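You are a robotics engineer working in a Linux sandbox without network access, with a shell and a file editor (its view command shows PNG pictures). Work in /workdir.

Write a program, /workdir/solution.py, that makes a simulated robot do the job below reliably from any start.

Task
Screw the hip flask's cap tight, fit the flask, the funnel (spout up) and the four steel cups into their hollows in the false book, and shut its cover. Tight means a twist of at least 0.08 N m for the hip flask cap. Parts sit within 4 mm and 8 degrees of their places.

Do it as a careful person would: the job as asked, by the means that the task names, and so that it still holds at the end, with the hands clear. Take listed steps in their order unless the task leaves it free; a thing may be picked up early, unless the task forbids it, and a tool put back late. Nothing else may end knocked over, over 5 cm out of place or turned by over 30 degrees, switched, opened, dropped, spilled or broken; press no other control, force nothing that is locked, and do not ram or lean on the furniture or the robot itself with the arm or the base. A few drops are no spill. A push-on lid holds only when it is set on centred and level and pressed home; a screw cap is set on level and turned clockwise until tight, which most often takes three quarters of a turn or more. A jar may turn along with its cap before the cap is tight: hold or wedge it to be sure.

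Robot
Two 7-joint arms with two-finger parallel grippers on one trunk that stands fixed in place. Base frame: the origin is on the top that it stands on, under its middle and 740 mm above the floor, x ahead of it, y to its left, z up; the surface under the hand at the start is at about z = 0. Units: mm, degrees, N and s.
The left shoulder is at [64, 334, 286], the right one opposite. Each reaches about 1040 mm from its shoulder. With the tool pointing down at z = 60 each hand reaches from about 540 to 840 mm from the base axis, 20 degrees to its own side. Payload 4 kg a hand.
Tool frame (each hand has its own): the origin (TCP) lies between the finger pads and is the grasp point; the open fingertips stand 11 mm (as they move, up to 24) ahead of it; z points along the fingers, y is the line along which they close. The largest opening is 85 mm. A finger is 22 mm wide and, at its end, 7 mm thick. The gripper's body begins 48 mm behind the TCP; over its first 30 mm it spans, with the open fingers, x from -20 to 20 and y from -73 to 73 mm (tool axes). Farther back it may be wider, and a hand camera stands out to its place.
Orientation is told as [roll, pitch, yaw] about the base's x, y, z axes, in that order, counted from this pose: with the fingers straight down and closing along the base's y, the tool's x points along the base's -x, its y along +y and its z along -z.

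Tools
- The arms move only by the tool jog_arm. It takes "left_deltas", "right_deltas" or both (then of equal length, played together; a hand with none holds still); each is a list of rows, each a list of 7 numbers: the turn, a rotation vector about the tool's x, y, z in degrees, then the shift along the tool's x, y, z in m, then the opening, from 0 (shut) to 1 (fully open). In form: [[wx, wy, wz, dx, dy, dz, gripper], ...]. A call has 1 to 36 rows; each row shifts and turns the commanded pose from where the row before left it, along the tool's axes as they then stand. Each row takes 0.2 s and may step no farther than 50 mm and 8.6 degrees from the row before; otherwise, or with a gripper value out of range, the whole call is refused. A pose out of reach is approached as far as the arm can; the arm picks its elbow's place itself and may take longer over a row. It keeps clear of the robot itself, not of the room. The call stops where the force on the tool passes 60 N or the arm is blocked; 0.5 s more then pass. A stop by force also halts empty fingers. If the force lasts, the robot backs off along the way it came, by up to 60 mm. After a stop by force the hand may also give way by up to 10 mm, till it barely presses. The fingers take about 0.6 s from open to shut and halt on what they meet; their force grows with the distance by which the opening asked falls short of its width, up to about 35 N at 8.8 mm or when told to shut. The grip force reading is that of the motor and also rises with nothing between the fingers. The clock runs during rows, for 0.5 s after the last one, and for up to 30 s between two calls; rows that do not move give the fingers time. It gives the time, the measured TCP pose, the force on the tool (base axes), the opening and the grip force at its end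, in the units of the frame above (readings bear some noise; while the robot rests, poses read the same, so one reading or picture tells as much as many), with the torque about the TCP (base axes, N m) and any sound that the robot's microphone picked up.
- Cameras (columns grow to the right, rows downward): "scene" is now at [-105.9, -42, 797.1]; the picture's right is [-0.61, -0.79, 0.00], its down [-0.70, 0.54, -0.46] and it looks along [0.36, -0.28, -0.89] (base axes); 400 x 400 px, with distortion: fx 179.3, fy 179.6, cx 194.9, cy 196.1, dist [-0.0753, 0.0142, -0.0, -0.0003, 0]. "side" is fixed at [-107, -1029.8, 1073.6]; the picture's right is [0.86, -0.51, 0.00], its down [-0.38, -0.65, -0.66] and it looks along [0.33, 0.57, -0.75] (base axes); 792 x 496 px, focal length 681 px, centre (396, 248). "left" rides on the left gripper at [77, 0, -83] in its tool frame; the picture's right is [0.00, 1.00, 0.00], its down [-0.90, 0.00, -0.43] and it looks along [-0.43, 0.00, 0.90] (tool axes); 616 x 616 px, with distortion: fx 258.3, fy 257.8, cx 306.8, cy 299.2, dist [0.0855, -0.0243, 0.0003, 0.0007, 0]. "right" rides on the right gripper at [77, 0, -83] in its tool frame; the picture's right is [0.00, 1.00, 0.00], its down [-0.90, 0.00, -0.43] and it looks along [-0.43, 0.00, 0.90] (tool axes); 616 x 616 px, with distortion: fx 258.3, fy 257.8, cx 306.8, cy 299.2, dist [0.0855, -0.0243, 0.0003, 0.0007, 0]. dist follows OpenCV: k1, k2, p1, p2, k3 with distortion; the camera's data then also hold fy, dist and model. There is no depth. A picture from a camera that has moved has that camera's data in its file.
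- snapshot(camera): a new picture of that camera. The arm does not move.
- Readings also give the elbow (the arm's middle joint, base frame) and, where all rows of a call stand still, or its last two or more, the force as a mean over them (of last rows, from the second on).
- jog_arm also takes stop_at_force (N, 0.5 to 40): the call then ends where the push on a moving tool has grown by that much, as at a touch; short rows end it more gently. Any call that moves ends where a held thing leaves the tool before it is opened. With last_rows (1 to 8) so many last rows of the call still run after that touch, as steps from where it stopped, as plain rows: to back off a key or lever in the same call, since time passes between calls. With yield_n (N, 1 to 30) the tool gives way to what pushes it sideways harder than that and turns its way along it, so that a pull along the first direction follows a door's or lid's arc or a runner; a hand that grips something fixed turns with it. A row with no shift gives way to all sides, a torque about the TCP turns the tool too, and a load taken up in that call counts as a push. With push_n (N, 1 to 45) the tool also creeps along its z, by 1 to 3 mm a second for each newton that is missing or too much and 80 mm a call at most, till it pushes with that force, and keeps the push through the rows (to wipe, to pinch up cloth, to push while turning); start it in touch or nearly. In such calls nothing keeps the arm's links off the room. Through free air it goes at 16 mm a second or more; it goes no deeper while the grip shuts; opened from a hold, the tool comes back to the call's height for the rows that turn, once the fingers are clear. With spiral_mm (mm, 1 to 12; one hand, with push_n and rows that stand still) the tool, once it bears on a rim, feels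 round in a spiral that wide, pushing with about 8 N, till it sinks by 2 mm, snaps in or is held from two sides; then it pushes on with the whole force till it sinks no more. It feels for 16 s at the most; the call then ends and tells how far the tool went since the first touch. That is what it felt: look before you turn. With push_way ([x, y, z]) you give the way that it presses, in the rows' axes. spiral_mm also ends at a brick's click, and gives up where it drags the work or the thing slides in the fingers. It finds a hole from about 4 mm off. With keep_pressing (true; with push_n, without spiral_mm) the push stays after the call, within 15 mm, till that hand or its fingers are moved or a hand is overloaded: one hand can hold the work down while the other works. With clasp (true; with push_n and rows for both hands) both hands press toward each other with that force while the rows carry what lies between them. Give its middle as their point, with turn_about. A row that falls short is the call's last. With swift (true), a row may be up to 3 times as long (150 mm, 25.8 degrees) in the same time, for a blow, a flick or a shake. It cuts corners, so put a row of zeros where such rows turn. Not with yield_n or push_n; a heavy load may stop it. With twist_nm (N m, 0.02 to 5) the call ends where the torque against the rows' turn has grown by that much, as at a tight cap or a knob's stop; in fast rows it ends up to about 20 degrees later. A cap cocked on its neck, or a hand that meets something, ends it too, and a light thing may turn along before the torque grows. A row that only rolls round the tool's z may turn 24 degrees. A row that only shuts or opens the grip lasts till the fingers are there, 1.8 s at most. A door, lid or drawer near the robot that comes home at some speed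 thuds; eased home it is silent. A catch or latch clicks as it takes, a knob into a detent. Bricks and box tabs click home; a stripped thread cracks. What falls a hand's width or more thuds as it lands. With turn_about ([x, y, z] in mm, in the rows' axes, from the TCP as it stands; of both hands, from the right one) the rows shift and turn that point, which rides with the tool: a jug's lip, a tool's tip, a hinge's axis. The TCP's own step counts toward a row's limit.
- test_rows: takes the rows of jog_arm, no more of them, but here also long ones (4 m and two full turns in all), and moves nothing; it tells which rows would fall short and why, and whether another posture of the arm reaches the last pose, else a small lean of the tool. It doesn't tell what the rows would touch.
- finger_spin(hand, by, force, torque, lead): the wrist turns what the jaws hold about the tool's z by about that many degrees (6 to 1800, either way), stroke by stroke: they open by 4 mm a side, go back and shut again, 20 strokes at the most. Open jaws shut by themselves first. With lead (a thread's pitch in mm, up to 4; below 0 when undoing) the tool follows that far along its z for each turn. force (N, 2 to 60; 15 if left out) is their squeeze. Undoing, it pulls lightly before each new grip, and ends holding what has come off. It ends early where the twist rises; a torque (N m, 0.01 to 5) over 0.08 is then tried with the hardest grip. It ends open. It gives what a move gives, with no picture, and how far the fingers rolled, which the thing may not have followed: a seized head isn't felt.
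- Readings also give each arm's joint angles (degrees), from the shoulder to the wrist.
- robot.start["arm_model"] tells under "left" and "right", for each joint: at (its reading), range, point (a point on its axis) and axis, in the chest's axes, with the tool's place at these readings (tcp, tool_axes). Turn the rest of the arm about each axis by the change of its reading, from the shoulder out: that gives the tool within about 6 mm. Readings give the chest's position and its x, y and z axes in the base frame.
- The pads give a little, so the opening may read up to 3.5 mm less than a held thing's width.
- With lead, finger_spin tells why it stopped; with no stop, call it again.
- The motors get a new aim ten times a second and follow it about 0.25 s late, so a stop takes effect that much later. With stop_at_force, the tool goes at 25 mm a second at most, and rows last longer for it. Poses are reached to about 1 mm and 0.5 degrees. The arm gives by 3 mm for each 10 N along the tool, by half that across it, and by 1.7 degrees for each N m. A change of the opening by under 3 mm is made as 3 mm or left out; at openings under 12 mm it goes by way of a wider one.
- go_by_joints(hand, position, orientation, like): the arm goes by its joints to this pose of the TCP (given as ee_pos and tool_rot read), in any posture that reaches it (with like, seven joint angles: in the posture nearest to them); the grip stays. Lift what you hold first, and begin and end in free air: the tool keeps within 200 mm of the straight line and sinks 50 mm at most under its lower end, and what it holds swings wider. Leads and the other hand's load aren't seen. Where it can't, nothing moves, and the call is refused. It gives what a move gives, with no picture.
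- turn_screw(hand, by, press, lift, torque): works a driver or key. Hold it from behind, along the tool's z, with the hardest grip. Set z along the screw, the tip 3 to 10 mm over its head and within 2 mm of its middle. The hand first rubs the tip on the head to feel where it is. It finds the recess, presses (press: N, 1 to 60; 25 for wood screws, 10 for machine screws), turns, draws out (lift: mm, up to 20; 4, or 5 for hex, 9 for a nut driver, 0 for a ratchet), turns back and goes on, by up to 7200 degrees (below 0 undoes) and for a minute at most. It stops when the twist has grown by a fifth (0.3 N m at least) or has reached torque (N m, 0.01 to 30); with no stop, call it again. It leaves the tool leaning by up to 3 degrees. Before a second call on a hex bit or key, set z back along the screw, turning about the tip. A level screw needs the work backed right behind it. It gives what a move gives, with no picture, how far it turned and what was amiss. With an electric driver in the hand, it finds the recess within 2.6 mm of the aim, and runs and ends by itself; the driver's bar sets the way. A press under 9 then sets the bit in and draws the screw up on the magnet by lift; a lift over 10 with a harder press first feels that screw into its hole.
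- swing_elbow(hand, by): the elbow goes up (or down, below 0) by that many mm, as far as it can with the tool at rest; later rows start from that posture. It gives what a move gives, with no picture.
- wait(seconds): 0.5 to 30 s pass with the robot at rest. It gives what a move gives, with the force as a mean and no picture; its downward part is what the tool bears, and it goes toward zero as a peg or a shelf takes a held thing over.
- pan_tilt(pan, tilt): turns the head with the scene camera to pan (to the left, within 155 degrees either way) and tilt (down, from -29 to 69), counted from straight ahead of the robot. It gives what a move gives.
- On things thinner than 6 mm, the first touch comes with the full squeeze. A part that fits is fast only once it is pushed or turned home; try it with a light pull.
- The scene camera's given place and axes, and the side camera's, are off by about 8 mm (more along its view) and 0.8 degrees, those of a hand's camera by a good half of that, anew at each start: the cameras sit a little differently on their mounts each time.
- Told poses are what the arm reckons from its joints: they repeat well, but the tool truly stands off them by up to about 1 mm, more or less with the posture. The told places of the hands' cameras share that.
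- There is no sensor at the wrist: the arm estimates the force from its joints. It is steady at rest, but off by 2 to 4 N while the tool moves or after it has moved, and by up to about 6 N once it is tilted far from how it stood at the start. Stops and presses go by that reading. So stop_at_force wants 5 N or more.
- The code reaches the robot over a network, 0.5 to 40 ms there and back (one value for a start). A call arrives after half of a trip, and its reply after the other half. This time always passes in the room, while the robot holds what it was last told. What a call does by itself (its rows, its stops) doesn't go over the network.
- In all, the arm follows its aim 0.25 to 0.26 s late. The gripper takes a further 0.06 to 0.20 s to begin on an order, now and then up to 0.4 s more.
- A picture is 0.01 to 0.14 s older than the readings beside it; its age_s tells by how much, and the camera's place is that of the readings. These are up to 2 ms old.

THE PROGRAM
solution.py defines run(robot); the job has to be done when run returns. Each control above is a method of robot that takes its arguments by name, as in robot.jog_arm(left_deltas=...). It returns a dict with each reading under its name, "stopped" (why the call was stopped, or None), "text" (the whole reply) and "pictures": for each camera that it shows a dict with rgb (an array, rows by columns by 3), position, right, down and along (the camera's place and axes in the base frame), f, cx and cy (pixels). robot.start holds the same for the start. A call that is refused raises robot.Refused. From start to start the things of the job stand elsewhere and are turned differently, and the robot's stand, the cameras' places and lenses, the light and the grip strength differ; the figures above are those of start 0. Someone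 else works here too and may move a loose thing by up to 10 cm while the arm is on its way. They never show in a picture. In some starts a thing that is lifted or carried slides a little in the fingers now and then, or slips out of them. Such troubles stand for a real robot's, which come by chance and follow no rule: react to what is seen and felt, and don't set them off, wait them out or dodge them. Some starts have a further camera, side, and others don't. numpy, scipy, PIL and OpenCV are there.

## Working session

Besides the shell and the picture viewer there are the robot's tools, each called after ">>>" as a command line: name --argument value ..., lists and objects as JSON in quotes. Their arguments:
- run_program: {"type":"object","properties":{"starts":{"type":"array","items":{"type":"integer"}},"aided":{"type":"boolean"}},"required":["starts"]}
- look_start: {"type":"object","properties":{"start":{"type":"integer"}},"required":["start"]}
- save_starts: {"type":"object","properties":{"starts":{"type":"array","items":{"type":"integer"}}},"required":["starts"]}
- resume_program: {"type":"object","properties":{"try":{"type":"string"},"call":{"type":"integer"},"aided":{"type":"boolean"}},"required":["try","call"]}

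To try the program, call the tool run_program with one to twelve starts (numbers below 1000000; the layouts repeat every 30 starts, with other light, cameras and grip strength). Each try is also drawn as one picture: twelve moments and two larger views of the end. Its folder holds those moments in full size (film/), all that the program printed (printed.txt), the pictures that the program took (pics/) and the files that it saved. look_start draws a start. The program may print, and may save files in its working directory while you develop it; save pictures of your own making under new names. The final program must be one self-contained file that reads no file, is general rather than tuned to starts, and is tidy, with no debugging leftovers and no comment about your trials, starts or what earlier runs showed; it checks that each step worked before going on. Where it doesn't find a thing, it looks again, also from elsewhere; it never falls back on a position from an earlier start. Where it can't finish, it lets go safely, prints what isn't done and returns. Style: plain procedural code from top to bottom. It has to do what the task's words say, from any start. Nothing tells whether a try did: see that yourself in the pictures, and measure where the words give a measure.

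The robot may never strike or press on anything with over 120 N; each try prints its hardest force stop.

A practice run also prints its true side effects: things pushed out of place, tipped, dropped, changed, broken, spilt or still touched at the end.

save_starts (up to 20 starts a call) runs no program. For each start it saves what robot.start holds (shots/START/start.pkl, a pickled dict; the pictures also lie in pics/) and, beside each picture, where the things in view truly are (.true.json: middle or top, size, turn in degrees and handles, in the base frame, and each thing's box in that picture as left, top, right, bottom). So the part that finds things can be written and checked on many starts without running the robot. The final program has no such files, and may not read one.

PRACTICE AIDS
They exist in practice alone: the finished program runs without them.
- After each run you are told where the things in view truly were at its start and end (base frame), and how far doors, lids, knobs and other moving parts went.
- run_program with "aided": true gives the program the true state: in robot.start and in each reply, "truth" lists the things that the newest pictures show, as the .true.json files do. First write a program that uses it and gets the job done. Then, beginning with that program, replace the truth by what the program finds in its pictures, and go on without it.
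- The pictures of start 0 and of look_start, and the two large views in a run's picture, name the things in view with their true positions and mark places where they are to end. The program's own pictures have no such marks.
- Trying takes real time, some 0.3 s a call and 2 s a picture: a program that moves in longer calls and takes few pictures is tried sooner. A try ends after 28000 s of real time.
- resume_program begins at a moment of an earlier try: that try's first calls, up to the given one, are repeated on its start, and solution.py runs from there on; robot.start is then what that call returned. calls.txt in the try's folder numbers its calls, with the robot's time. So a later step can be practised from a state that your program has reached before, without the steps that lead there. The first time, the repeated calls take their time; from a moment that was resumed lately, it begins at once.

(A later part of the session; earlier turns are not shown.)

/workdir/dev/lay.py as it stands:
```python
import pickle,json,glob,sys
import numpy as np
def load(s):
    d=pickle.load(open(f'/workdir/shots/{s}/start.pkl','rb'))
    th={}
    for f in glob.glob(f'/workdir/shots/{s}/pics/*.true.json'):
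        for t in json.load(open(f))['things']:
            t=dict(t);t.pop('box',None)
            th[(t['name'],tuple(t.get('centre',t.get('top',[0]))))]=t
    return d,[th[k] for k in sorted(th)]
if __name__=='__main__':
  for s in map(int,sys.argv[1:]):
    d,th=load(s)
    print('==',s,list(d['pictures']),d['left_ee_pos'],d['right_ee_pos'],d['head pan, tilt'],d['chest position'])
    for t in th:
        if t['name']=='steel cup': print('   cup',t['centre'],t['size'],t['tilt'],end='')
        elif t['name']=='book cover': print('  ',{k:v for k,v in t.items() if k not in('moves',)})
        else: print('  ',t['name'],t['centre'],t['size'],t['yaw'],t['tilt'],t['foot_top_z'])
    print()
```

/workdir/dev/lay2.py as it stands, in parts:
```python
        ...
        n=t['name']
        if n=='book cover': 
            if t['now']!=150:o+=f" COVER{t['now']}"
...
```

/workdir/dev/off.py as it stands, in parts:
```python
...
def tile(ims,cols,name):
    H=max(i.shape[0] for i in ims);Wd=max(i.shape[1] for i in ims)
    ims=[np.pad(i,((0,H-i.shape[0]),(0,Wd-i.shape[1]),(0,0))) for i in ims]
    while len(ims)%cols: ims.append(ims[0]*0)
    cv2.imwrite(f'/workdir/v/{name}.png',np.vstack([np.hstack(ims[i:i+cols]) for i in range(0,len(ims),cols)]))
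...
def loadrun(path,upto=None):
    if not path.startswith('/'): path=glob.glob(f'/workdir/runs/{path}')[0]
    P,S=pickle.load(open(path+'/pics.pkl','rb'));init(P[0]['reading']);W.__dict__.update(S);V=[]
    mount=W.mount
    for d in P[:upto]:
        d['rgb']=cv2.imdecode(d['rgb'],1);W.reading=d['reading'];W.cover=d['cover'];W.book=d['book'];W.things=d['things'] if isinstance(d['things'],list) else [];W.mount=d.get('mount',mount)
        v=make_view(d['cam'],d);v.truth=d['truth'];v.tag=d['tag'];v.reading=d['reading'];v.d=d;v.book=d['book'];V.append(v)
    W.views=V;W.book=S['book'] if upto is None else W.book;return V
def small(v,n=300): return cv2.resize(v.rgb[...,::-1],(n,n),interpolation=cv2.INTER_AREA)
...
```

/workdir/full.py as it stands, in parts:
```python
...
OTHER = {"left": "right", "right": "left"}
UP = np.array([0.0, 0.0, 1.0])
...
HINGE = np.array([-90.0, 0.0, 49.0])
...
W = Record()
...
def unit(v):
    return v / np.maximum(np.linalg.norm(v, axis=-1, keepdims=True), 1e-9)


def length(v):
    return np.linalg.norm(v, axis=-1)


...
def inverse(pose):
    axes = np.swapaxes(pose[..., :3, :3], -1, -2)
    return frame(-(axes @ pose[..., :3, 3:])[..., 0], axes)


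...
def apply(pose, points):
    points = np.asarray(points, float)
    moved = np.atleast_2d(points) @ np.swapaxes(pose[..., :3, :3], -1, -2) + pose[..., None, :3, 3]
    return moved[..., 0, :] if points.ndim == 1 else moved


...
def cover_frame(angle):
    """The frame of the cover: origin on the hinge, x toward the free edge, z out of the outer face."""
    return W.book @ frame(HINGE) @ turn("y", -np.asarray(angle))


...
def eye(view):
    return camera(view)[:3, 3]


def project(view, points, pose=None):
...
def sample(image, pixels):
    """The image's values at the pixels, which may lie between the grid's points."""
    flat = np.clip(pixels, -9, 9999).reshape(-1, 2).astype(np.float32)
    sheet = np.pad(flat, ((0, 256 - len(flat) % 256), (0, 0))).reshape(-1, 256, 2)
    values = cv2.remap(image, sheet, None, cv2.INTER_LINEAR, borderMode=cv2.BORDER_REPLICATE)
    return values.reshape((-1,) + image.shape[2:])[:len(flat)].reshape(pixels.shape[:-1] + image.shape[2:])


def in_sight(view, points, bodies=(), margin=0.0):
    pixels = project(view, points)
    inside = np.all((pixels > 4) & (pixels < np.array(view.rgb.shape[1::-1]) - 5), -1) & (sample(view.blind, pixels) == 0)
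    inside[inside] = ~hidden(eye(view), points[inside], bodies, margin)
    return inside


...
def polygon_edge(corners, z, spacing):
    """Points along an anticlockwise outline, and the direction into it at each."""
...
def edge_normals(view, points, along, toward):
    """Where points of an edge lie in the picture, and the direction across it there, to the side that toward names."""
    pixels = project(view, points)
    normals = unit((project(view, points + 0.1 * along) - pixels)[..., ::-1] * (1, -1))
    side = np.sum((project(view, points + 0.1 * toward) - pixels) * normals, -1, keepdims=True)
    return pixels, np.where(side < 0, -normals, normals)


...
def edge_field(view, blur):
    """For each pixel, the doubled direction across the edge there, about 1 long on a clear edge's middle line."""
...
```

```bash
cd /workdir && cat src/80_cap.py src/85_pack.py src/90_run.py; cat dev/rec.py dev/sol_dev.py dev/ed.py dev/lg.sh dev/build.sh
```

```text
# ---------------------------------------------------------------- the cap

def the(kind):
    """The nearest thing of a kind that is not packed yet, searching for it if need be."""
    if kind in missing() or W.last_seen is not None:
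        search(nearest_hand(), W.last_seen)
        W.last_seen = None
    loose = [thing for thing in W.things if thing.kind == kind and thing.hollow is None]
    if not loose:
        raise Trouble(f"a {kind} is nowhere to be seen")
    return min(loose, key=lambda thing: min([way[0] for way in ways_to_take(thing)], default=np.inf)) if loose[1:] else loose[0]


def ready_cap(cap):
    """Move the cap, if need be, to where a hand can take it from straight above. Gives that hand."""
    for _ in range(5):
        ways = ways_to_take(cap)
        square = [way for way in ways if way[2].packs and way[0] < 25]
        if square:
            return min(square, key=lambda way: way[0])[1]
        if min([way[0] for way in ways], default=np.inf) > 20 and W.cover > 120 and distance_to(book_solids()[-1], cap.pose[:3, 3]) < 150:
            swing_cover(COVER_UPRIGHT)
            continue
        hands = [hand for hand in W.calibrated if W.held[hand] is None or W.held[hand] is cap]
        onward = [(0 if grip.packs else 30, hand, grip) for hand in hands for grip in grips_for("cap") if grip.tilt in (0, 60)]
        plan = best_move(cap, ways, *relay_poses(cap, onward))
        if np.isinf(plan.cost):
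            break
        make_move(cap, plan)
    raise Trouble("there is no way to take the cap")


def turning_poses(hand, axis, tool):
    """The tool's pose turned clockwise about the z axis of a frame, from one end of the wrist's roll to the other."""
    poses = axis @ turn("z", np.arange(0, 360, 8)) @ inverse(axis) @ tool
    roll = solve(hand, poses)[:, 5]
    return poses[np.argsort(roll)][np.abs(np.sort(roll)) < 155]


def rest_of_turn(hand, poses):
    return poses[np.argmin(length(step_between(W.aim[hand], poses))):]


def room_to_turn(hand, place, bodies):
    """The clearance of a hand that turns the cap of a flask standing at a place; below 0 if it is out of reach."""
    joints = solve(hand, turning_poses(hand, frame(place), frame(place + CAP_SEAT * UP) @ grips_for("cap")[0].pose)[::3])
    return clearance(hand, joints, 30, bodies).min() if in_range(joints).all() and strain(joints).min() < 0.7 else -1.0


def stand_flask(hand, flask):
    """Stand the flask, unless it already stands so, where the hand can turn above it and it can turn along."""
    bodies = obstacles(hand, [flask], other_arm=False)
    free = min(distance_to(body, flask.pose[:3, 3] + z * UP) for body in bodies for z in (3, 35, 90))
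    if flask.grip is None and flask.pose[2, 2] > 0.99 and free > 33 and room_to_turn(hand, flask.pose[:3, 3], bodies) > 10:
        return
    spots = np.array([spot for spot in free_spots(flask, 70) if room_to_turn(hand, spot, bodies) > 20])
    if not len(spots):
        raise Trouble("there is no room to cap the flask")
    spots = spots[np.argsort(length(spots - flask.pose[:3, 3]))[:30]]
    carry(flask, (frame(spots)[:, None] @ turn("z", np.arange(0, 180, 20))).reshape(-1, 4, 4))


def flask_below(flask, view, reach):
    """The pose of the standing flask in a picture taken from over its neck, however it is turned."""
    place = flask.pose[:3, 3] * (1, 1, 0)
    pose, score = fit_resting("flask", 0, place, [view], screens_near(place, [view], [flask]), reach)
    if score < 0.28:
        lose(flask, "does not stand where it did")
    return min(spun("flask", pose), key=lambda like: length(step_between(flask.pose, like)))


def set_cap_on(hand, flask, cap):
    """Fetch the cap and set it level on the neck, with the wrist wound back."""
    if cap.grip is None:
        ways = [way for way in ways_to_take(cap) if way[2].packs and way[1] == hand]
        if not ways:
            raise Trouble("the cap cannot be taken from above")
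        take(hand, cap, *min(ways, key=lambda way: way[0])[2:4])
        lift(hand)
    over = frame(apply(flask.pose, (NECK_TOP + 35) * UP))
    travel(hand, solve(hand, turning_poses(hand, over, over @ cap.grip)[0]))
    spin = turn("z", np.degrees(np.arctan2(cap.pose[1, 0], cap.pose[0, 0])))
    for height in (10, 3):
        flask.pose = flask_below(flask, check_held(hand), 9)
        settle(hand, frame(apply(flask.pose, (NECK_TOP + height) * UP)) @ spin @ cap.grip)
    jog(hand, [shift(z=-12) @ W.aim[hand]], 1.5, stop_at_force=7)


def start_cap():
    """Set the cap on the standing flask and give it its first turn. It has caught if the flask can be lifted by it."""
    flask, cap = the("flask"), the("cap")
    hand = ready_cap(cap)
    stand_flask(hand, flask)
    set_cap_on(hand, flask, cap)
    move(hand, rest_of_turn(hand, turning_poses(hand, frame(cap.pose[:3, 3]), W.aim[hand])), push_n=6)
    W.aim[hand] = tool_pose(hand)
    flask.pose = flask_below(flask, look(hand), 6)
    hanging = inverse(tool_pose(hand)) @ flask.pose
    move(hand, [shift(z=z) @ W.aim[hand] for z in (3, 10, 30)], 10, rest=1)
    view = look(hand)
    bodies = screens_near(flask.pose[:3, 3], [view], [flask, cap])
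    left_behind, lifted = (refine("flask", pose, [view], bodies, pose, (1.5, 1.5, 1.5, 0, 0, 4))[1]
                           for pose in (flask.pose, view.tool @ hanging))
    print("lift", round(left_behind, 2), round(lifted, 2))
    if lifted < left_behind:
        raise Trouble("the cap has not caught on the thread")
    W.things = [thing for thing in W.things if thing is not cap]
    W.parts = ["capped flask"] + PARTS[2:]
    W.held[hand], W.grip[hand] = flask, grips_for("capped flask")[0]
    flask.kind, flask.pose, flask.grip, flask.views = "capped flask", view.tool @ hanging, inverse(hanging), []


def meeting(hand, flask):
    """Where to hold the flask by its cap, as low as can be, for the other hand to grip its body: the pose and that grip."""
    helper, spots = OTHER[hand], table_cells(50, 0)
    spots = spots[(inland(spots) > 110) & (length((spots - W.shoulder[helper])[:, :2]) < 1020)]
    heights, yaws = combinations((12, 35, 70, 110, 160), np.arange(0, 360, 15))
    poses = (frame(spots)[:, None] @ shift(z=heights) @ turn("z", yaws)).reshape(-1, 4, 4)
    joints = solve(hand, poses @ flask.grip)
    poses = poses[in_range(joints) & (joints[:, 5] < 30) & (strain(joints) < 0.7)]
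    holds = [new_grip(past(height, depth, tilt), tilt, width, yaw)
             for tilt, height in ((90, 45), (75, 38), (-90, 50), (-75, 50), (-60, 50)) for depth, width, yaw in ((5, 20, 0), (14, 58, 90))]
    bodies = {side: obstacles(side, [flask], other_arm=False) for side in OTHER}
    costs, postures = map(np.array, zip(*[grip_costs(helper, flask.kind, poses, hold, bodies[helper], 24) for hold in holds]))
    costs += poses[:, 2, 3] / 12 + length(poses[:, :3, 3] - flask.pose[:3, 3]) / 100
    found = []
    for i, j in zip(*np.unravel_index(np.argsort(costs, None)[:min(np.isfinite(costs).sum(), 400)], costs.shape)):
        turning = solve(hand, poses[j] @ turn("z", -np.arange(0, 121, 20)) @ flask.grip)
        room = min(clearance(hand, turning, 18, arm_solids(helper, postures[i, j])[:7]).min(),
                   clearance(hand, turning, 18, bodies[hand], load_spheres(flask)).min())
        if room > 8:
            found.append((costs[i, j] + 100 / room, poses[j], holds[i]))
        if len(found) == 20:
            break
    if not found:
        raise Trouble("there is no place where both hands reach the flask")
    return min(found, key=lambda choice: choice[0])[1:]


def hold_body(hand, flask):
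    """Bring the flask, which hangs by its cap from the hand, between the fingers of the other hand."""
    helper = OTHER[hand]
    pose, hold = meeting(hand, flask)
    W.shunned.append((helper, pose @ hold.pose))
    travel(hand, solve(hand, pose @ flask.grip))
    check_held(hand)
    settle(hand, pose @ flask.grip)
    set_opening(helper, hold.width + 24)
    travel(helper, follow(helper, pose @ hold.pose @ shift(z=[0, -BACK_OFF]))[0][1])
    move(helper, [pose @ hold.pose], 6, rest=1, stop_at_force=12)
    settle(helper, pose @ hold.pose)
    if abs(set_opening(helper, hold.width - 10) - hold.width) > 4.5:
        let_go(helper, hold.width + 24)
        raise Trouble("the other hand has not got hold of the flask")
    return hold


def hand_over(hand, grip):
    """Note that what a hand held is now borne by the other one."""
    thing, taker = W.held[hand], OTHER[hand]
    W.held[hand], W.held[taker], W.grip[taker] = None, thing, grip
    thing.grip = inverse(thing.pose) @ tool_pose(taker)


def tighten_cap():
    """Hold the flask's body in one hand and turn the cap with the other till the wrist feels that it is tight."""
    flask = the("capped flask")
    by_cap = grips_for(flask.kind)[0]
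    hand = next((hand for hand in OTHER if W.held[hand] is flask and W.grip[hand].width == by_cap.width), None)
    if hand is None:
        hand = min(OTHER, key=lambda hand: length(W.shoulder[hand] - W.book[:3, 3]))
        stand_flask(hand, flask)
        take(hand, flask, by_cap, min(spun(flask.kind, flask.pose), key=lambda pose: abs(solve(hand, pose @ by_cap.pose)[5])))
        lift(hand)
    helper, hold = OTHER[hand], hold_body(hand, flask)
    poses = turning_poses(hand, flask.pose, W.aim[hand])
    clear = clearance(hand, solve(hand, poses), 30, obstacles(hand, other_arm=False) + arm_solids(helper)[:7]) > 4
    runs = np.cumsum(~clear)
    poses = poses[clear & (runs == runs[-len(rest_of_turn(hand, poses))])]
    hand_over(hand, hold)
    turned, stroke = 0, rest_of_turn(hand, poses)
    while turned < 450:
        move(hand, shift(z=-PITCH * (turned + 8 * np.arange(len(stroke))).clip(0, 450) / 360) @ stroke)
        turned, stroke = turned + 8 * (len(stroke) - 1), poses
        if turned < 450:
            stroke = poses[-(470 - turned) // 8 - 1:]
            set_opening(hand, 30)
            move(hand, shift(z=-PITCH * turned / 360) @ stroke[::-1])
            set_opening(hand, 0)
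    for torque in (0.2, 0.2, 0.15, 0.15, 0.1):
        why = take_reading(hand, W.robot.finger_spin(hand=hand, by=120, force=30, torque=torque, lead=PITCH))
        W.aim[hand], W.opening[hand] = tool_pose(hand), W.reading[hand + "_width"]
        if why and "torque asked for" in why:
            break
    else:
        raise Trouble("the cap does not get tight")
    if abs(W.reading[helper + "_width"] - hold.width) > 4.5:
        lose(flask, "has slipped out of the fingers")
    W.tight = True
    settle(hand, shift(z=-PITCH * 1.2) @ rest_of_turn(hand, poses)[0])
    if abs(set_opening(hand, 0) - by_cap.width) > 4.5:
        raise Trouble("the cap is not between the fingers")
    hand_over(helper, by_cap)
    let_go(helper, hold.width + 24)
    check_held(hand)


# ---------------------------------------------------------------- packing

def hollows(kind):
    """The poses in the book's frame in which things of a kind are to lie."""
    if kind == "cup":
        return [shift(x, y, HOLLOW_FLOOR) for x, y in CUP_HOLLOWS]
    if kind == "funnel":
        return [shift(*FUNNEL_HOLLOW, HOLLOW_FLOOR)]
    return [shift(*FLASK_HOLLOW, HOLLOW_FLOOR) @ turn("z", 180) @ resting(kind, 90)]


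def fit_packed(thing, views):
    """The pose of a thing that was set into its hollow, and whether the pictures show that it sits there."""
    seat = W.book @ thing.hollow
    axes = frame(apply(seat, MIDDLE[thing.kind] * UP))
    spread = (1.1, 1.1, 1.7, 3.9, 3.9, 1.5 * ("flask" in thing.kind))
    pose, score = refine(thing.kind, seat, views, screens_near(axes[:3, 3], views, [thing]), axes, spread, 0.006)
    off = length(apply(pose, MIDDLE[thing.kind] * UP) - axes[:3, 3])
    return pose, score > 0.35 and off < 3.2 and angle_between(pose[:3, 2], seat[:3, 2]) < 6


def inspect_book():
    """Look into the book from three sides, to see that all that is packed sits in its hollow."""
    hand = nearest_hand()
    use(hand)
    views = close_views(hand, apply(W.book, (0, 0, 25)), 3, 220)
    for thing in [thing for thing in W.things if thing.hollow is not None]:
        thing.pose, sits = fit_packed(thing, views)
        if not sits:
            lose(thing, "does not sit in its hollow")


def pack(kind):
    """Fill all the hollows for a kind of thing."""
    while True:
        filled = [thing.hollow for thing in W.things if thing.hollow is not None]
        empty = [hollow for hollow in hollows(kind) if not any(np.allclose(hollow, other) for other in filled)]
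        if not empty:
            return
        thing = the(kind)
        thing.hollow = empty[carry(thing, W.book @ np.array(empty), packing=True)]


# ---------------------------------------------------------------- the job

def begin(robot):
    W.robot, W.reading = robot, robot.start
    W.shoulder = {"left": np.array([60, 330, 285.8]), "right": np.array([60, -330, 285.8])}
    W.head = np.array([-150.0, -20.0, 800.0])
    W.aim = {hand: tool_pose(hand) for hand in OTHER}
    W.opening = {hand: FULL_OPENING for hand in OTHER}
    W.mount = {hand: np.eye(4) for hand in OTHER}
    W.held, W.grip, W.parked = (dict.fromkeys(OTHER) for _ in range(3))
    W.parts, W.things, W.walls, W.clutter = list(PARTS), [], [], []
    W.book_views, W.shunned, W.calibrated = [], [], set()
    W.book, W.cover, W.last_seen = None, COVER_OPEN, None
    W.table, W.cover_known, W.tight, W.shut, W.dice = None, True, False, False, np.random.default_rng(0)


def undone():
    """What is still to be done."""
    loose = missing() + [thing.kind for thing in W.things if thing.hollow is None]
    return (["the cap is not tight"] * (not W.tight) + [f"a {kind} is not in its hollow" for kind in loose if kind != "cap"]
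            + ["the cover is not shut"] * (not W.shut))


def do_job():
    """Do what is still to be done, in the order of the task."""
    if W.table is None:
        find_workplace()
    if not W.cover_known:
        check_cover(nearest_hand())
    if "cap" in W.parts:
        start_cap()
    if not W.tight:
        tighten_cap()
    for kind in ("capped flask", "funnel", "cup"):
        pack(kind)
    if W.cover > 80:
        inspect_book()
    shut_cover()


def back_off():
    """After trouble, bring the hands out into free air: an empty one back along its fingers, a laden one upward."""
    for hand in sorted(OTHER, key=lambda hand: W.held[hand] is not None):
        width = W.reading[hand + "_width"]
        if W.held[hand] is not None:
            jog(hand, [shift(z=np.clip(110 - W.aim[hand][2, 3], 0, LIFT)) @ W.aim[hand]], 12)
        elif W.aim[hand][2, 3] < 70 or clearance(hand, joints_now(hand)[None], width, obstacles(hand))[0] < 12:
            let_go(hand, width + 8)


def run(robot):
    begin(robot)
    troubles = []
    while len(troubles) < 30 and max(map(troubles.count, troubles), default=0) < 5:
        try:
            if troubles:
                back_off()
            do_job()
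            break
        except (Trouble, robot.Refused) as trouble:
            print(f"At {W.reading['time']:.0f} s: {trouble}.")
            troubles.append(str(trouble))
    print("Not done: " + "; ".join(undone()) + "." if undone() else "The job is done.")
# dev wrapper: records every picture with readings, truth and program state
import sys,pickle,time,traceback; sys.path.insert(0,'/workdir')
import full
from full import *
np.set_printoptions(precision=1,suppress=True,linewidth=170)
NC=[0];PICS=[];TRUTH={}
def yaw_of(T): return np.degrees(np.arctan2(T[1,0],T[0,0]))
class Spy:
    def __init__(s,r): s.r=r;s.start=r.start;s.Refused=r.Refused
    def __getattr__(s,n):
        def f(**k):
            NC[0]+=1
            try: o=getattr(s.r,n)(**k)
            except s.Refused as e: print('   REFUSED',n,e);raise
            if n=='test_rows' and 'fall short' in o['text']: log('TEST',len(list(k.values())[0]),o['text'][-200:].replace('\n',' '))
            if n in('go_by_joints','swing_elbow'): log(n,k['hand'],'->',o['time'])
            if n=='snapshot':
                d=dict(o['pictures'][k['camera']]);d['rgb']=cv2.imencode('.png',np.asarray(d['rgb']))[1]
                d.update(cam=k['camera'],truth=o.get('truth'),reading={a:b for a,b in W.reading.items() if a not in('pictures','truth','arm_model')},
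                  book=W.book,cover=W.cover,tag=[f.name for f in traceback.extract_stack()[-6:-2]],things=[Record(**{**vars(t),'views':[]}) for t in W.things],held={h:[i for i,t in enumerate(W.things) if t is W.held[h]] for h in OTHER},mount=dict(W.mount),grips=dict(W.grip))
                PICS.append(d);W.truth=o.get('truth')
            return o
        return f
def save():
    pickle.dump((PICS,{k:getattr(W,k) for k in('mount','table','table_x','table_y','grain','walls','book') if hasattr(W,k)}),open('pics.pkl','wb'))
def guarded(main,robot):
    t=time.time()
    try: main(Spy(robot))
    except Exception: print(traceback.format_exc()[-900:])
    save();print('real',round(time.time()-t),'sim',W.reading['time'])
KIND={'hip flask':'flask','hip flask cap':'cap','small steel funnel':'funnel','steel cup':'cup'}
def true_thing(t):
    k=KIND[t['name']];half={'flask':53,'cap':7.5,'funnel':19,'cup':18.5}[k]
    T=turn('z',t['yaw'])@turn('x',t['tilt']);T=frame(t['centre'])@T@shift(z=-half)
    return new_thing(k,T)
def all_truth():
    D={}
    for p in PICS:
        for t in p['truth'] or []:
            if t['name'] in KIND: D[(t['name'],round(t['centre'][0]/10),round(t['centre'][1]/10))]=t
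    return [true_thing(t) for t in D.values()]

def err(t):
    T=[x for x in (getattr(W,'truth',None) or []) if KIND.get(x['name'])==t.kind.split()[-1]]
    if not T: return ''
    c=apply(t.pose,UP*{'flask':53,'cap':7.5,'funnel':19,'cup':18.5}[t.kind.split()[-1]]);x=min(T,key=lambda x:length(c-x['centre']))
    return f"err{c-x['centre']} tilt {angle_between(t.pose[:3,2],UP):.0f}/{x['tilt']}"
def extra(r): return {k:str(v).replace('stopped in row','row').replace('the force on the tool changed by as much as was asked','FORCE').split('; the commanded')[0] for k,v in r.items() if not k.startswith(('left_','right_','chest','head','text','truth','pictures','time','stopped in','arm_model')) and 'allow a turn' not in k and v}
def show(h,tag='',*a):
    r=W.reading;print(tag,r['time'],r[h+'_ee_pos'],'F',r[h+'_wrist_force'],'Tz',r[h+'_wrist_torque'][2],'w',r[h+'_width'],extra(r) or '',*a)
LOG=[]
def log(*a): LOG.append(' '.join(map(str,(W.reading['time'],)+a)));open('log.txt','a').write(LOG[-1]+'\n')
SCORES=[]
def hook(name,after):
    f=getattr(full,name)
    def g(*a,**k):
        t=time.time()
        try: r=f(*a,**k)
        except Trouble as e: log(name,'TROUBLE',e,np.round(SCORES[-2:],2).tolist());raise
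        m=after(r,*a,**k)
        if m is not None: log(name,m,f'({time.time()-t:.0f}s)' if time.time()-t>2 else '')
        return r
    setattr(full,name,g);globals()[name]=g
hook('refine',lambda r,*a,**k:SCORES.append(r[1]))
hook('check_resting',lambda r,h,t:f"{t.kind} {np.round(SCORES[-2:],2).tolist()} {err(t)}")
hook('check_held',lambda r,h:f"{SCORES[-1]:.2f} w{W.reading[h+'_width']} {step_between(W.held[h].grip,W.grip[h].pose)[[0,1,2,4]]} {err(W.held[h])} pic{len(PICS)-1}")
hook('plan_carry',lambda r,t,*a,**k:f"{t.kind} {np.int32(t.pose[:3,3])} {r.hand} tilt {r.grip.tilt} w{r.grip.width} cost {r.cost:.0f} cover {r.cover:.0f} final {r.final} to {np.int32(r.target[:3,3])}")
hook('identify',lambda r,p,v,c:f"{np.int32(p[:2])} {r[0].kind} {angle_between(r[0].pose[:3,2],UP):.0f} {r[1]:.2f} n{len(r[0].views)}" if r[0] and r[1]>.36 else None)
hook('take',lambda r,h,t,g,p:f"{h} {t.kind} tilt {g.tilt} w{W.reading[h+'_width']} f{W.reading[h+'_finger_force']}")
hook('take_reading',lambda r,h,rep:f"{h} {rep[h+'_ee_pos']} {extra(rep)}" if extra(rep) else None)
hook('search',lambda r,*a:f"missing {missing()} pics {len(PICS)}")
hook('swing_cover',lambda r,e:f"{r} {e}")
hook('refit_camera',lambda r,h:f"{h} {step_between(np.eye(4),W.mount[h])}")
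hook('meeting',lambda r,*a:f"{np.int32(r[0][:3,3])} tilt {r[1].tilt} w{r[1].width}")
hook('detour',lambda r,a,b,m:f"{'NOWAY' if r is None else len(r)} {a} {b}")

hook('cover_angle',lambda r,v:f"{r[0]} {r[1]:.2f}")
hook('press_cover',lambda r,h,f:f"{r:.1f}")
hook('fit_packed',lambda r,t,v:f"{t.kind} {SCORES[-1]:.2f} {step_between(W.book@t.hollow,r[0])} {r[1]} {err(new_thing(t.kind,r[0]))}")
hook('back_off',lambda r:'')
hook('tighten_cap',lambda r:str([(t['centre'][2],t['yaw']) for t in W.truth or [] if 'flask' in t['name']]))
hook('set_cap_on',lambda r,h,f,c:f"z{c.pose[2,3]:.1f} "+str([(t['centre'][2],t['yaw']) for t in W.truth or [] if 'flask' in t['name']]))
hook('fit_held',lambda r,*a:SCORES.append(r[1]))
def checkpoint(name):
    for v in W.book_views+[v for t in W.things for v in t.views]: v.fields.clear()
    pickle.dump({k:v for k,v in vars(W).items() if k!='robot'},open(f'/workdir/dev/ck_{name}.pkl','wb'));print('CHECKPOINT',name,NC[0])
def restore(name,robot):
    vars(W).update(pickle.load(open(f'/workdir/dev/ck_{name}.pkl','rb')));W.robot=robot
import sys; sys.path.insert(0,'/workdir/dev')
from rec import *
def run(robot): guarded(full.run,robot)
def sub(p,a,b):
    p='/workdir/src/'+p if '/' not in p else p;s=open(p).read();assert a in s,(p,a);open(p,'w').write(s.replace(a,b))
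def cut(p,a,b,new):
    p='/workdir/src/'+p if '/' not in p else p;s=open(p).read();i=s.index(a);j=s.index(b,i) if b else len(s);open(p,'w').write(s[:i]+new+s[j:])
# lg.sh RUN from to
awk -v a=${2:-0} -v b=${3:-9999} '$1>=a && $1<=b' /workdir/runs/$1/log.txt | grep -v "identify\|refit_cam" | sed "s/take_reading //; s/check_//; s/{'stopped': //; s/(right hand): //; s/(left hand): //; s/  */ /g; s/capped flask/G/; s/plan_carry/PLAN/" | cut -c1-${4:-190}
cd /workdir; cat src/*.py > full.py; python3 -c "import ast;ast.parse(open('/workdir/full.py').read())"
```

```bash
cd /workdir && cat dev/off.py; ls runs; ls /tmp/*.py 2>/dev/null; cat dev/pv.py
```

```text
import sys,pickle,time,glob; sys.path.insert(0,'/workdir')
import full
from full import *
from lay import load
np.set_printoptions(precision=1,suppress=True,linewidth=170)
def init(r):
    W.reading=r;W.mount={h:np.eye(4) for h in OTHER}
    W.shoulder={'left':np.array([60,330,285.8]),'right':np.array([60,-330,285.8])};W.head=np.array([-150,-20,800.])
    W.aim={h:tool_pose(h) for h in OTHER};W.opening={h:85. for h in OTHER};W.held={h:None for h in OTHER}
    W.things=[];W.walls=[];W.clutter=[];W.cover=150.;W.book=None
def tile(ims,cols,name):
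    H=max(i.shape[0] for i in ims);Wd=max(i.shape[1] for i in ims)
    ims=[np.pad(i,((0,H-i.shape[0]),(0,Wd-i.shape[1]),(0,0))) for i in ims]
    while len(ims)%cols: ims.append(ims[0]*0)
    cv2.imwrite(f'/workdir/v/{name}.png',np.vstack([np.hstack(ims[i:i+cols]) for i in range(0,len(ims),cols)]))
def yaw_of(T): return np.degrees(np.arctan2(T[1,0],T[0,0]))
def loadrun(path,upto=None):
    if not path.startswith('/'): path=glob.glob(f'/workdir/runs/{path}')[0]
    P,S=pickle.load(open(path+'/pics.pkl','rb'));init(P[0]['reading']);W.__dict__.update(S);V=[]
    mount=W.mount
    for d in P[:upto]:
        d['rgb']=cv2.imdecode(d['rgb'],1);W.reading=d['reading'];W.cover=d['cover'];W.book=d['book'];W.things=d['things'] if isinstance(d['things'],list) else [];W.mount=d.get('mount',mount)
        v=make_view(d['cam'],d);v.truth=d['truth'];v.tag=d['tag'];v.reading=d['reading'];v.d=d;v.book=d['book'];V.append(v)
    W.views=V;W.book=S['book'] if upto is None else W.book;return V
def small(v,n=300): return cv2.resize(v.rgb[...,::-1],(n,n),interpolation=cv2.INTER_AREA)
KIND={'hip flask':'flask','hip flask cap':'cap','small steel funnel':'funnel','steel cup':'cup'}
def truths(V):
    D={}
    for v in V:
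        for t in v.truth or []:
            if t['name'] in KIND: D[(t['name'],round(t['centre'][0]/10),round(t['centre'][1]/10))]=t
    return list(D.values())
def crop(v,kind,pose,n=200,half=None,draw=True):
    c=apply(pose,MIDDLE[kind]*UP);p=project(v,c);half=half or (70 if 'flask' in kind else 35)
    r=half*v.focal[0]/max(apply(inverse(camera(v)),c)[2],50);s=n/2/r
    M=np.array([[s,0,n/2-s*p[0]],[0,s,n/2-s*p[1]]]);im=cv2.warpAffine(v.rgb[...,::-1].copy(),M,(n,n),flags=cv2.INTER_CUBIC)
    if draw:
        pts=apply(pose,outline(kind,apply(inverse(pose),eye(v)))[0]);ok=in_sight(v,pts,v.screens)
        for q,o in zip(project(v,pts)@M[:,:2].T+M[:,2],ok): cv2.circle(im,np.clip(q*16,-9999,99999).round().astype(int).tolist(),16,(0,255,0) if o else (0,0,255),-1,cv2.LINE_AA,4)
    return im
def recal(V):
    h=V[0].name;U=[v for v in V if v.name==h and fit_book([v],W.book,(4,3))[1]>120];W.book=fit_book(U,W.book,(4,3,2,2),h)[0]
003_start3
004_start27
005_start9
006_start9
007_start9
008_start9
009_start9
010_start9
011_start0
011_start7
012_start0
012_start16
012_start7
013_start9
014_start9
015_start9
016_start9
017_start9
018_start9
019_start9
020_start9
021_start9
022_start9
023_start9
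024_start9
025_start9
# pv.py RUN idx... : pictures with the believed outlines
from off import *
V=loadrun(sys.argv[1]);ims=[]
for i in map(int,sys.argv[2:]):
    v=V[i];W.mount=v.d['mount'];im=v.rgb[...,::-1].copy()
    for t in v.d['things']:
        p=apply(t.pose,outline(t.kind,apply(inverse(t.pose),eye(v)))[0])
        for q,o in zip(project(v,p),in_sight(v,p,v.screens)): cv2.circle(im,np.clip(q*16,-9999,99999).round().astype(int).tolist(),14,(0,255,0) if o else (0,0,255),-1,cv2.LINE_AA,4)
    cv2.putText(im,f'{i} {v.tag[-3:-1]}',(5,20),0,.6,(255,0,0),2)
    n=616 if len(sys.argv)<5 else 420;ims.append(cv2.resize(im,(n,n),interpolation=cv2.INTER_AREA))
tile(ims,min(3,len(ims)),'a')
```

View /workdir/start0/pics/000_right.png

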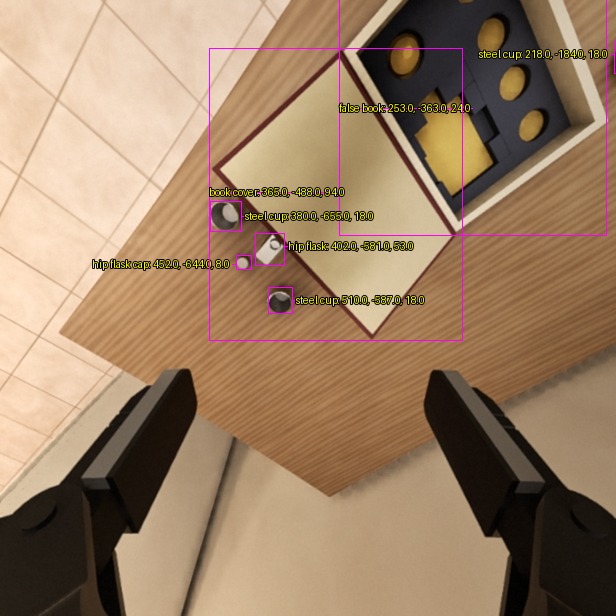

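```bash
cd /workdir/dev && cat > t9.py <<'EOF'
from off import *
def cover_scores(view,angles):
    out=[]
    pts,inw=polygon_edge([(50,-122),(180,-122),(180,122),(50,122)],0,6)
    keep=inw[:,0]<.5;pts,inw=pts[keep],inw[keep]
    bodies=[b for b in view.screens if b.name not in('book','cover')]
    F=cover_frame(angles)
    inner=apply(inverse(F),eye(view))[:,2]<0
    tot=0;cnt=0
    for inset,z,use in ((0,0,True),(INSET,-2,inner)):
        P=apply(F,pts+inset*inw+z*UP);A=apply(F,pts+inset*inw+z*UP+.1*np.cross(UP,inw))
        sh=in_sight(view,P,bodies)&np.reshape(use,(-1,1))
        px=project(view,P);x,y=np.moveaxis(unit(project(view,A)-px),-1,0)
        f=sample(edge_field(view,1.2),px)
        tot=tot+np.sum((f[...,0]*(y*y-x*x)-f[...,1]*2*x*y)*sh,1);cnt=cnt+sh.sum(1)
    return tot,cnt
angles=np.arange(0,152,.25)
for run in sys.argv[1:]:
    V=loadrun(run);mount=W.mount
    for i,v in enumerate(V):
        c=[t for t in v.truth or [] if t['name']=='book cover']
        if not c or v.name not in OTHER or np.allclose(v.d.get('mount',mount)[v.name],np.eye(4)): continue
        W.mount=v.d.get('mount',mount);W.book=v.book
        p=apply(inverse(W.book),c[0]['centre'])-HINGE;ta=np.degrees(np.arctan2(p[2],p[0]))
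        r=[]
        for INSET in (5,):
            t,n=cover_scores(v,angles);s=t/(n+20);k=np.argmax(s);far=np.abs(angles-ta)>12
            r.append(f'{angles[k]:6.1f} {s[k]:.2f} n{n[k]} far {s[far].max():.2f}')
        print(run,i,f'{ta:.0f}',*r)
EOF
python3 t9.py 012_start0 012_start7 012_start16 024_start9 025_start9 2>&1 | tail -90
```

```text
012_start7 3 150    0.0 0.29 n37 far 0.29
012_start7 5 150  150.0 0.56 n109 far 0.27
012_start7 6 150    1.5 0.46 n82 far 0.46
012_start7 7 150    3.5 0.47 n42 far 0.47
012_start7 8 150  150.2 0.46 n34 far 0.36
012_start7 11 150  150.0 0.52 n58 far 0.44
012_start7 12 150    3.2 0.23 n24 far 0.23
012_start7 13 150   20.5 0.22 n18 far 0.22
012_start7 14 150    0.0 0.22 n79 far 0.22
012_start7 15 150    0.0 0.12 n54 far 0.12
012_start7 16 150  150.2 0.23 n14 far 0.13
012_start7 17 150   40.0 0.16 n8 far 0.16
012_start7 18 150    0.0 0.00 n0 far 0.00
012_start7 19 150    0.0 0.00 n0 far 0.00
012_start16 0 148  147.8 0.41 n33 far 0.30
012_start16 1 148   45.8 0.32 n27 far 0.32
012_start16 2 148   43.2 0.34 n77 far 0.34
012_start16 3 150    0.8 0.44 n71 far 0.44
012_start16 5 150    0.2 0.43 n62 far 0.43
012_start16 10 150  150.2 0.53 n66 far 0.31
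012_start16 11 150  150.2 0.55 n143 far 0.26
012_start16 12 91   91.8 0.40 n37 far 0.22
012_start16 13 91  125.8 0.32 n116 far 0.32
012_start16 14 91   90.5 0.43 n62 far 0.13
012_start16 15 91    2.0 0.43 n31 far 0.43
012_start16 16 91    1.0 0.35 n28 far 0.35
012_start16 17 91    0.0 0.17 n8 far 0.17
012_start16 18 91   92.2 0.12 n4 far 0.09
012_start16 19 150  150.0 0.50 n167 far 0.30
024_start9 3 150  150.0 0.45 n37 far 0.12
024_start9 4 150  150.0 0.58 n115 far 0.31
024_start9 5 150    0.2 0.49 n50 far 0.49
024_start9 7 150   58.0 0.33 n39 far 0.33
024_start9 8 150  149.8 0.54 n83 far 0.02
024_start9 10 150    5.8 0.41 n85 far 0.41
024_start9 12 150  149.8 0.55 n68 far 0.16
024_start9 20 150    1.2 0.36 n18 far 0.36
024_start9 21 150    0.2 0.29 n12 far 0.29
024_start9 22 150    0.8 0.46 n37 far 0.46
024_start9 23 150    0.8 0.47 n39 far 0.47
024_start9 24 150    2.0 0.34 n23 far 0.34
024_start9 25 150    0.0 0.00 n0 far 0.00
024_start9 26 150   16.5 0.12 n17 far 0.12
024_start9 27 150    1.8 0.12 n16 far 0.12
024_start9 28 150    2.0 0.13 n14 far 0.13
024_start9 29 150    3.0 0.09 n13 far 0.09
024_start9 30 150    0.0 0.09 n15 far 0.09
025_start9 0 150    0.8 0.48 n37 far 0.48
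025_start9 1 150   27.0 0.44 n35 far 0.44
025_start9 2 150    0.8 0.49 n40 far 0.49
025_start9 3 150    1.8 0.34 n23 far 0.34
025_start9 4 150    0.0 0.00 n0 far 0.00
025_start9 5 150    2.5 0.13 n28 far 0.13
025_start9 6 150  151.5 0.00 n2 far 0.00
025_start9 7 150    0.0 0.00 n0 far 0.00
025_start9 8 150  150.2 0.10 n3 far 0.00
025_start9 12 150    0.0 0.00 n0 far 0.00
025_start9 13 150    0.0 0.00 n0 far 0.00
025_start9 14 150    6.8 0.09 n24 far 0.09
025_start9 15 150    1.0 0.07 n14 far 0.07
025_start9 16 150    0.0 0.42 n37 far 0.42
025_start9 17 150    0.0 0.32 n23 far 0.32
025_start9 18 150   26.5 0.15 n12 far 0.15
025_start9 19 150   19.5 0.13 n8 far 0.13
025_start9 20 150    0.0 0.33 n16 far 0.33
025_start9 21 150    2.0 0.29 n14 far 0.29
025_start9 22 150    3.2 0.30 n75 far 0.30
025_start9 23 150    2.5 0.38 n45 far 0.38
025_start9 24 150    0.0 0.45 n65 far 0.45
025_start9 25 150   19.5 0.43 n68 far 0.43
025_start9 26 150    1.0 0.32 n83 far 0.32
025_start9 27 150    0.8 0.31 n66 far 0.31
025_start9 28 150    1.8 0.20 n32 far 0.20
025_start9 29 150    2.0 0.14 n28 far 0.14
025_start9 30 150    1.2 0.22 n59 far 0.22
025_start9 31 150    0.8 0.23 n43 far 0.23
025_start9 32 150    1.0 0.25 n42 far 0.25
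025_start9 33 150   48.5 0.23 n31 far 0.23
025_start9 34 150   33.2 0.12 n11 far 0.12
025_start9 35 150   17.8 0.12 n21 far 0.12
025_start9 36 150   34.2 0.12 n11 far 0.12
025_start9 37 150   92.0 0.09 n8 far 0.09
025_start9 38 150    0.0 0.06 n30 far 0.06
025_start9 39 150    3.2 0.06 n28 far 0.06
025_start9 40 150    3.5 0.06 n29 far 0.06
025_start9 41 149  149.2 0.36 n26 far 0.18
025_start9 42 149    2.0 0.37 n56 far 0.37
025_start9 43 149  146.0 0.28 n43 far 0.21
025_start9 44 9    9.5 0.46 n45 far 0.09
025_start9 45 9    7.0 0.34 n67 far 0.24
```

```bash
cd /workdir/dev && cat > t9.py <<'EOF'
from off import *
def cover_scores(view,angles):
    pts,inw=polygon_edge([(40,-122),(180,-122),(180,122),(40,122)],0,6)
    keep=inw[:,0]<.5;pts,inw=pts[keep],inw[keep]
    bodies=[b for b in view.screens if b.name not in('book','cover')]
    F=cover_frame(angles)
    P=apply(F,pts+2*inw)
    px,nr=edge_normals(view,P,apply(F,pts+2*inw+np.cross(UP,inw))-P,apply(F,pts)-P)
    sh=in_sight(view,P,bodies)
    w=(2+5*view.focal[0]/length(P-eye(view)))[...,None]
    c=sample(view.colour,px)-sample(view.colour,px+w*nr)
    return np.sum(np.clip(c[...,2]/.2,-1,1)*sh,1),sh.sum(1)
angles=np.arange(0,152,.25)
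for run in sys.argv[1:]:
    V=loadrun(run);mount=W.mount
    for i,v in enumerate(V):
        c=[t for t in v.truth or [] if t['name']=='book cover']
        if not c or v.name not in OTHER or np.allclose(v.d.get('mount',mount)[v.name],np.eye(4)): continue
        W.mount=v.d.get('mount',mount);W.book=v.book
        p=apply(inverse(W.book),c[0]['centre'])-HINGE;ta=np.degrees(np.arctan2(p[2],p[0]))
        t,n=cover_scores(v,angles);s=t/(n+12);k=np.argmax(s);far=np.abs(angles-ta)>12
        if n[int(ta*4)]>30 or s[far].max()>.3: print(run,i,f'{ta:.0f}',f'{angles[k]:6.1f} {s[k]:.2f} n{n[int(ta*4)]} far {s[far].max():.2f}')
EOF
python3 t9.py 012_start0 012_start7 012_start16 024_start9 025_start9 2>&1 | tail -60
```

```text
Traceback (most recent call last):
  File "/workdir/dev/t9.py", line 22, in <module>
    if n[int(ta*4)]>30 or s[far].max()>.3: print(run,i,f'{ta:.0f}',f'{angles[k]:6.1f} {s[k]:.2f} n{n[int(ta*4)]} far {s[far].max():.2f}')
       ~^^^^^^^^^^^
IndexError: index 615 is out of bounds for axis 0 with size 608
```

```bash
cd /workdir/dev && sed -i 's/n\[int(ta\*4)\]/n[min(int(ta*4),607)]/g' t9.py && python3 t9.py 012_start7 012_start16 024_start9 025_start9 2>&1 | tail -60
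```

```text
012_start7 2 149   61.8 0.68 n58 far 0.68
012_start7 3 150   77.5 0.27 n59 far 0.27
012_start7 5 150  150.0 0.51 n58 far 0.24
012_start7 7 150   48.2 0.72 n3 far 0.72
012_start7 11 150  149.2 0.72 n31 far 0.29
012_start7 13 150   19.5 0.45 n0 far 0.45
012_start7 16 150  148.8 0.36 n8 far 0.33
012_start16 1 148   44.8 0.54 n1 far 0.54
012_start16 2 148  143.8 0.29 n33 far 0.23
012_start16 3 150   42.0 0.49 n50 far 0.49
012_start16 5 150  148.0 0.25 n56 far 0.21
012_start16 10 150  150.8 0.75 n35 far 0.54
012_start16 11 150  150.0 0.85 n75 far 0.33
012_start16 12 91   90.8 0.78 n42 far 0.28
012_start16 14 91   91.2 0.85 n69 far 0.10
012_start16 16 91   34.0 0.40 n0 far 0.40
012_start16 19 150  149.2 0.43 n86 far 0.24
024_start9 4 150  149.2 0.59 n64 far 0.11
024_start9 5 150   35.0 0.69 n89 far 0.69
024_start9 7 150   58.2 0.61 n0 far 0.61
024_start9 8 150  149.5 0.42 n43 far 0.03
024_start9 10 150  149.2 0.46 n68 far 0.37
024_start9 12 150  149.2 0.75 n36 far 0.04
024_start9 22 150   31.0 0.68 n1 far 0.68
024_start9 23 150   32.8 0.70 n2 far 0.70
025_start9 0 150   31.0 0.68 n1 far 0.68
025_start9 1 150   26.5 0.62 n0 far 0.62
025_start9 2 150   32.8 0.70 n1 far 0.70
025_start9 24 150   20.2 0.51 n46 far 0.51
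025_start9 25 150   20.0 0.55 n49 far 0.55
025_start9 26 150   57.2 0.32 n24 far 0.32
025_start9 30 150   42.2 0.37 n10 far 0.37
025_start9 31 150   31.2 0.36 n1 far 0.36
025_start9 32 150   32.5 0.39 n1 far 0.39
025_start9 43 149   61.2 0.57 n35 far 0.57
025_start9 44 9    8.5 0.80 n48 far 0.17
025_start9 45 9    8.8 0.85 n69 far 0.33
```

```bash
cd /workdir/dev && cat > /tmp/a.py <<'EOF'
import sys; sys.path.insert(0,'/workdir/dev')
from off import *
ims=[];ims2=[]
for run,idx in (('012_start7',[2,3]),('024_start9',[5]),('025_start9',[45])):
    V=loadrun(run)
    for i in idx:
        v=V[i];ims.append(small(v,330))
        r=cv2.GaussianBlur(v.colour[...,2]-(v.colour[...,1]-v.colour[...,2]),(0,0),.7)
        ims2.append(cv2.resize(cv2.applyColorMap(np.clip((r+.25)*255/.75,0,255).astype(np.uint8),cv2.COLORMAP_JET),(330,330),interpolation=cv2.INTER_AREA))
tile(ims+ims2,4,'a')
EOF
python3 /tmp/a.py
```

```text
(no output)
```

View /workdir/v/a.png

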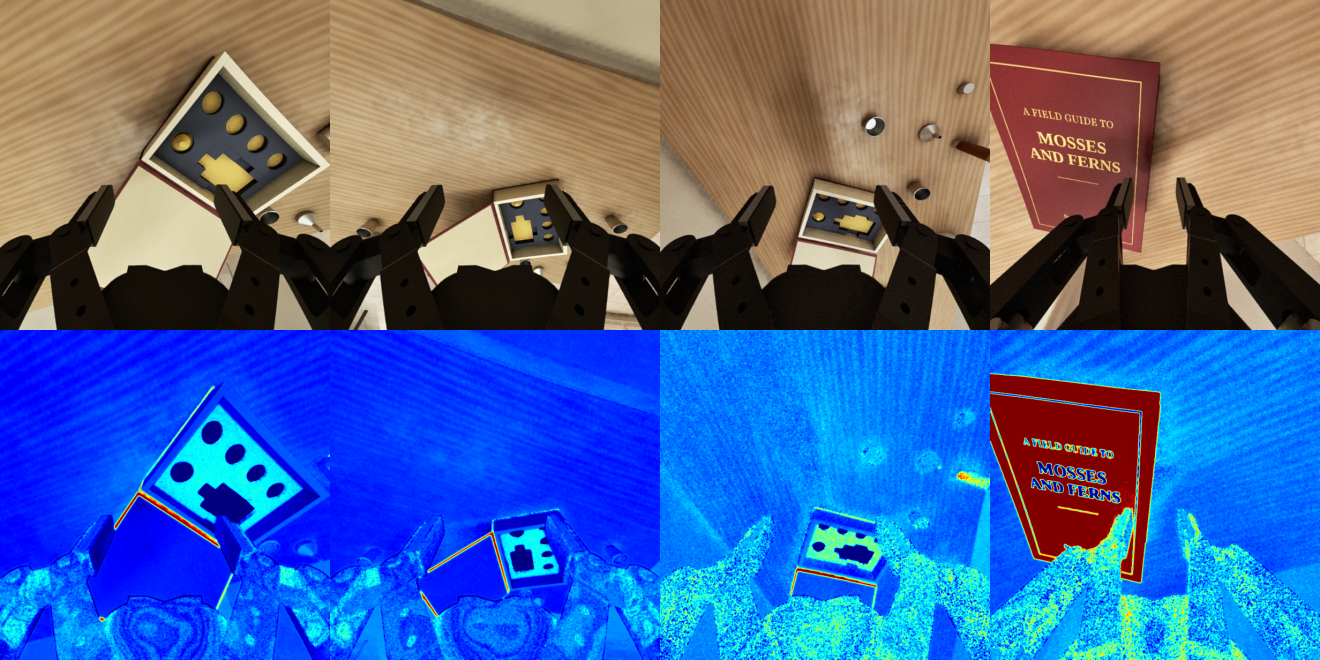

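```bash
cd /workdir/dev && cat > t9.py <<'EOF'
from off import *
def cover_scores(view,angles):
    pts,inw=polygon_edge([(40,-122),(180,-122),(180,122),(40,122)],0,6)
    keep=inw[:,0]<.5;pts,inw=pts[keep],inw[keep]
    bodies=[b for b in view.screens if b.name not in('book','cover')]
    F=cover_frame(angles)
    P=apply(F,pts+1.5*inw)
    px,nr=edge_normals(view,P,apply(F,pts+1.5*inw+np.cross(UP,inw))-P,apply(F,pts)-P)
    sh=in_sight(view,P,bodies)
    w=(2+5*view.focal[0]/length(P-eye(view)))[...,None]
    red=cv2.GaussianBlur(view.colour@np.float32([0,-1,2]),(0,0),.7)
    red=np.clip((red-np.median(red[view.blind==0]))/.15-1,0,1)*(view.colour[...,1]>np.median(view.colour[...,1][view.blind==0])-.2)
    c=sample(red,px)-sample(red,px+w*nr)
    return np.sum(c*sh,1),sh.sum(1)
angles=np.arange(0,152,.25);ims=[]
for run in sys.argv[1:]:
    V=loadrun(run);mount=W.mount
    for i,v in enumerate(V):
        c=[t for t in v.truth or [] if t['name']=='book cover']
        if not c or v.name not in OTHER or np.allclose(v.d.get('mount',mount)[v.name],np.eye(4)): continue
        W.mount=v.d.get('mount',mount);W.book=v.book
        p=apply(inverse(W.book),c[0]['centre'])-HINGE;ta=np.degrees(np.arctan2(p[2],p[0]))
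        t,n=cover_scores(v,angles);s=t/(n+12);k=np.argmax(s);far=np.abs(angles-ta)>12;m=n[min(int(ta*4),607)]
        if m>30 or s[far].max()>.25: print(run,i,f'{ta:.0f}',f'{angles[k]:6.1f} {s[k]:.2f} n{m} far {s[far].max():.2f}')
        if (run,i) in (('012_start7',2),('024_start9',5),('025_start9',45)):
            im=v.rgb[...,::-1].copy();im[v.blind>0,0]=200;ims.append(cv2.resize(im,(330,330)))
tile(ims,3,'a')
EOF
python3 t9.py 012_start7 012_start16 024_start9 025_start9 2>&1 | tail -60
```

```text
012_start7 2 149   61.8 0.68 n58 far 0.68
012_start7 3 150   78.2 0.26 n59 far 0.26
012_start7 5 150  150.0 0.48 n58 far 0.00
012_start7 7 150   48.8 0.72 n3 far 0.72
012_start7 11 150  150.2 0.67 n31 far 0.00
012_start7 13 150   20.0 0.45 n0 far 0.45
012_start7 16 150  148.2 0.35 n8 far 0.33
012_start16 1 148   44.8 0.53 n1 far 0.53
012_start16 2 148  146.0 0.26 n34 far 0.23
012_start16 3 150   41.8 0.45 n50 far 0.45
012_start16 5 150   53.0 0.20 n55 far 0.20
012_start16 10 150  149.8 0.74 n35 far 0.54
012_start16 11 150  149.8 0.80 n75 far 0.28
012_start16 12 91   90.8 0.78 n42 far 0.26
012_start16 14 91   91.5 0.84 n68 far 0.00
012_start16 16 91   34.2 0.40 n0 far 0.40
012_start16 19 150  150.0 0.53 n86 far 0.00
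024_start9 4 150  150.0 0.63 n64 far 0.02
024_start9 5 150   35.2 0.66 n89 far 0.66
024_start9 7 150   58.8 0.57 n0 far 0.57
024_start9 8 150  149.5 0.56 n43 far 0.00
024_start9 10 150  149.8 0.44 n68 far 0.30
024_start9 12 150  149.2 0.75 n36 far 0.02
024_start9 22 150   31.5 0.68 n1 far 0.68
024_start9 23 150   34.0 0.69 n1 far 0.69
025_start9 0 150   32.2 0.67 n1 far 0.67
025_start9 1 150   28.0 0.58 n0 far 0.58
025_start9 2 150   34.0 0.69 n1 far 0.69
025_start9 24 150   20.8 0.42 n46 far 0.42
025_start9 25 150   20.0 0.45 n49 far 0.45
025_start9 30 150   42.0 0.32 n10 far 0.32
025_start9 31 150   32.5 0.36 n1 far 0.36
025_start9 32 150   33.5 0.36 n1 far 0.36
025_start9 43 149   61.2 0.53 n34 far 0.53
025_start9 44 9    9.0 0.80 n47 far 0.04
025_start9 45 9    9.0 0.85 n69 far 0.22
```

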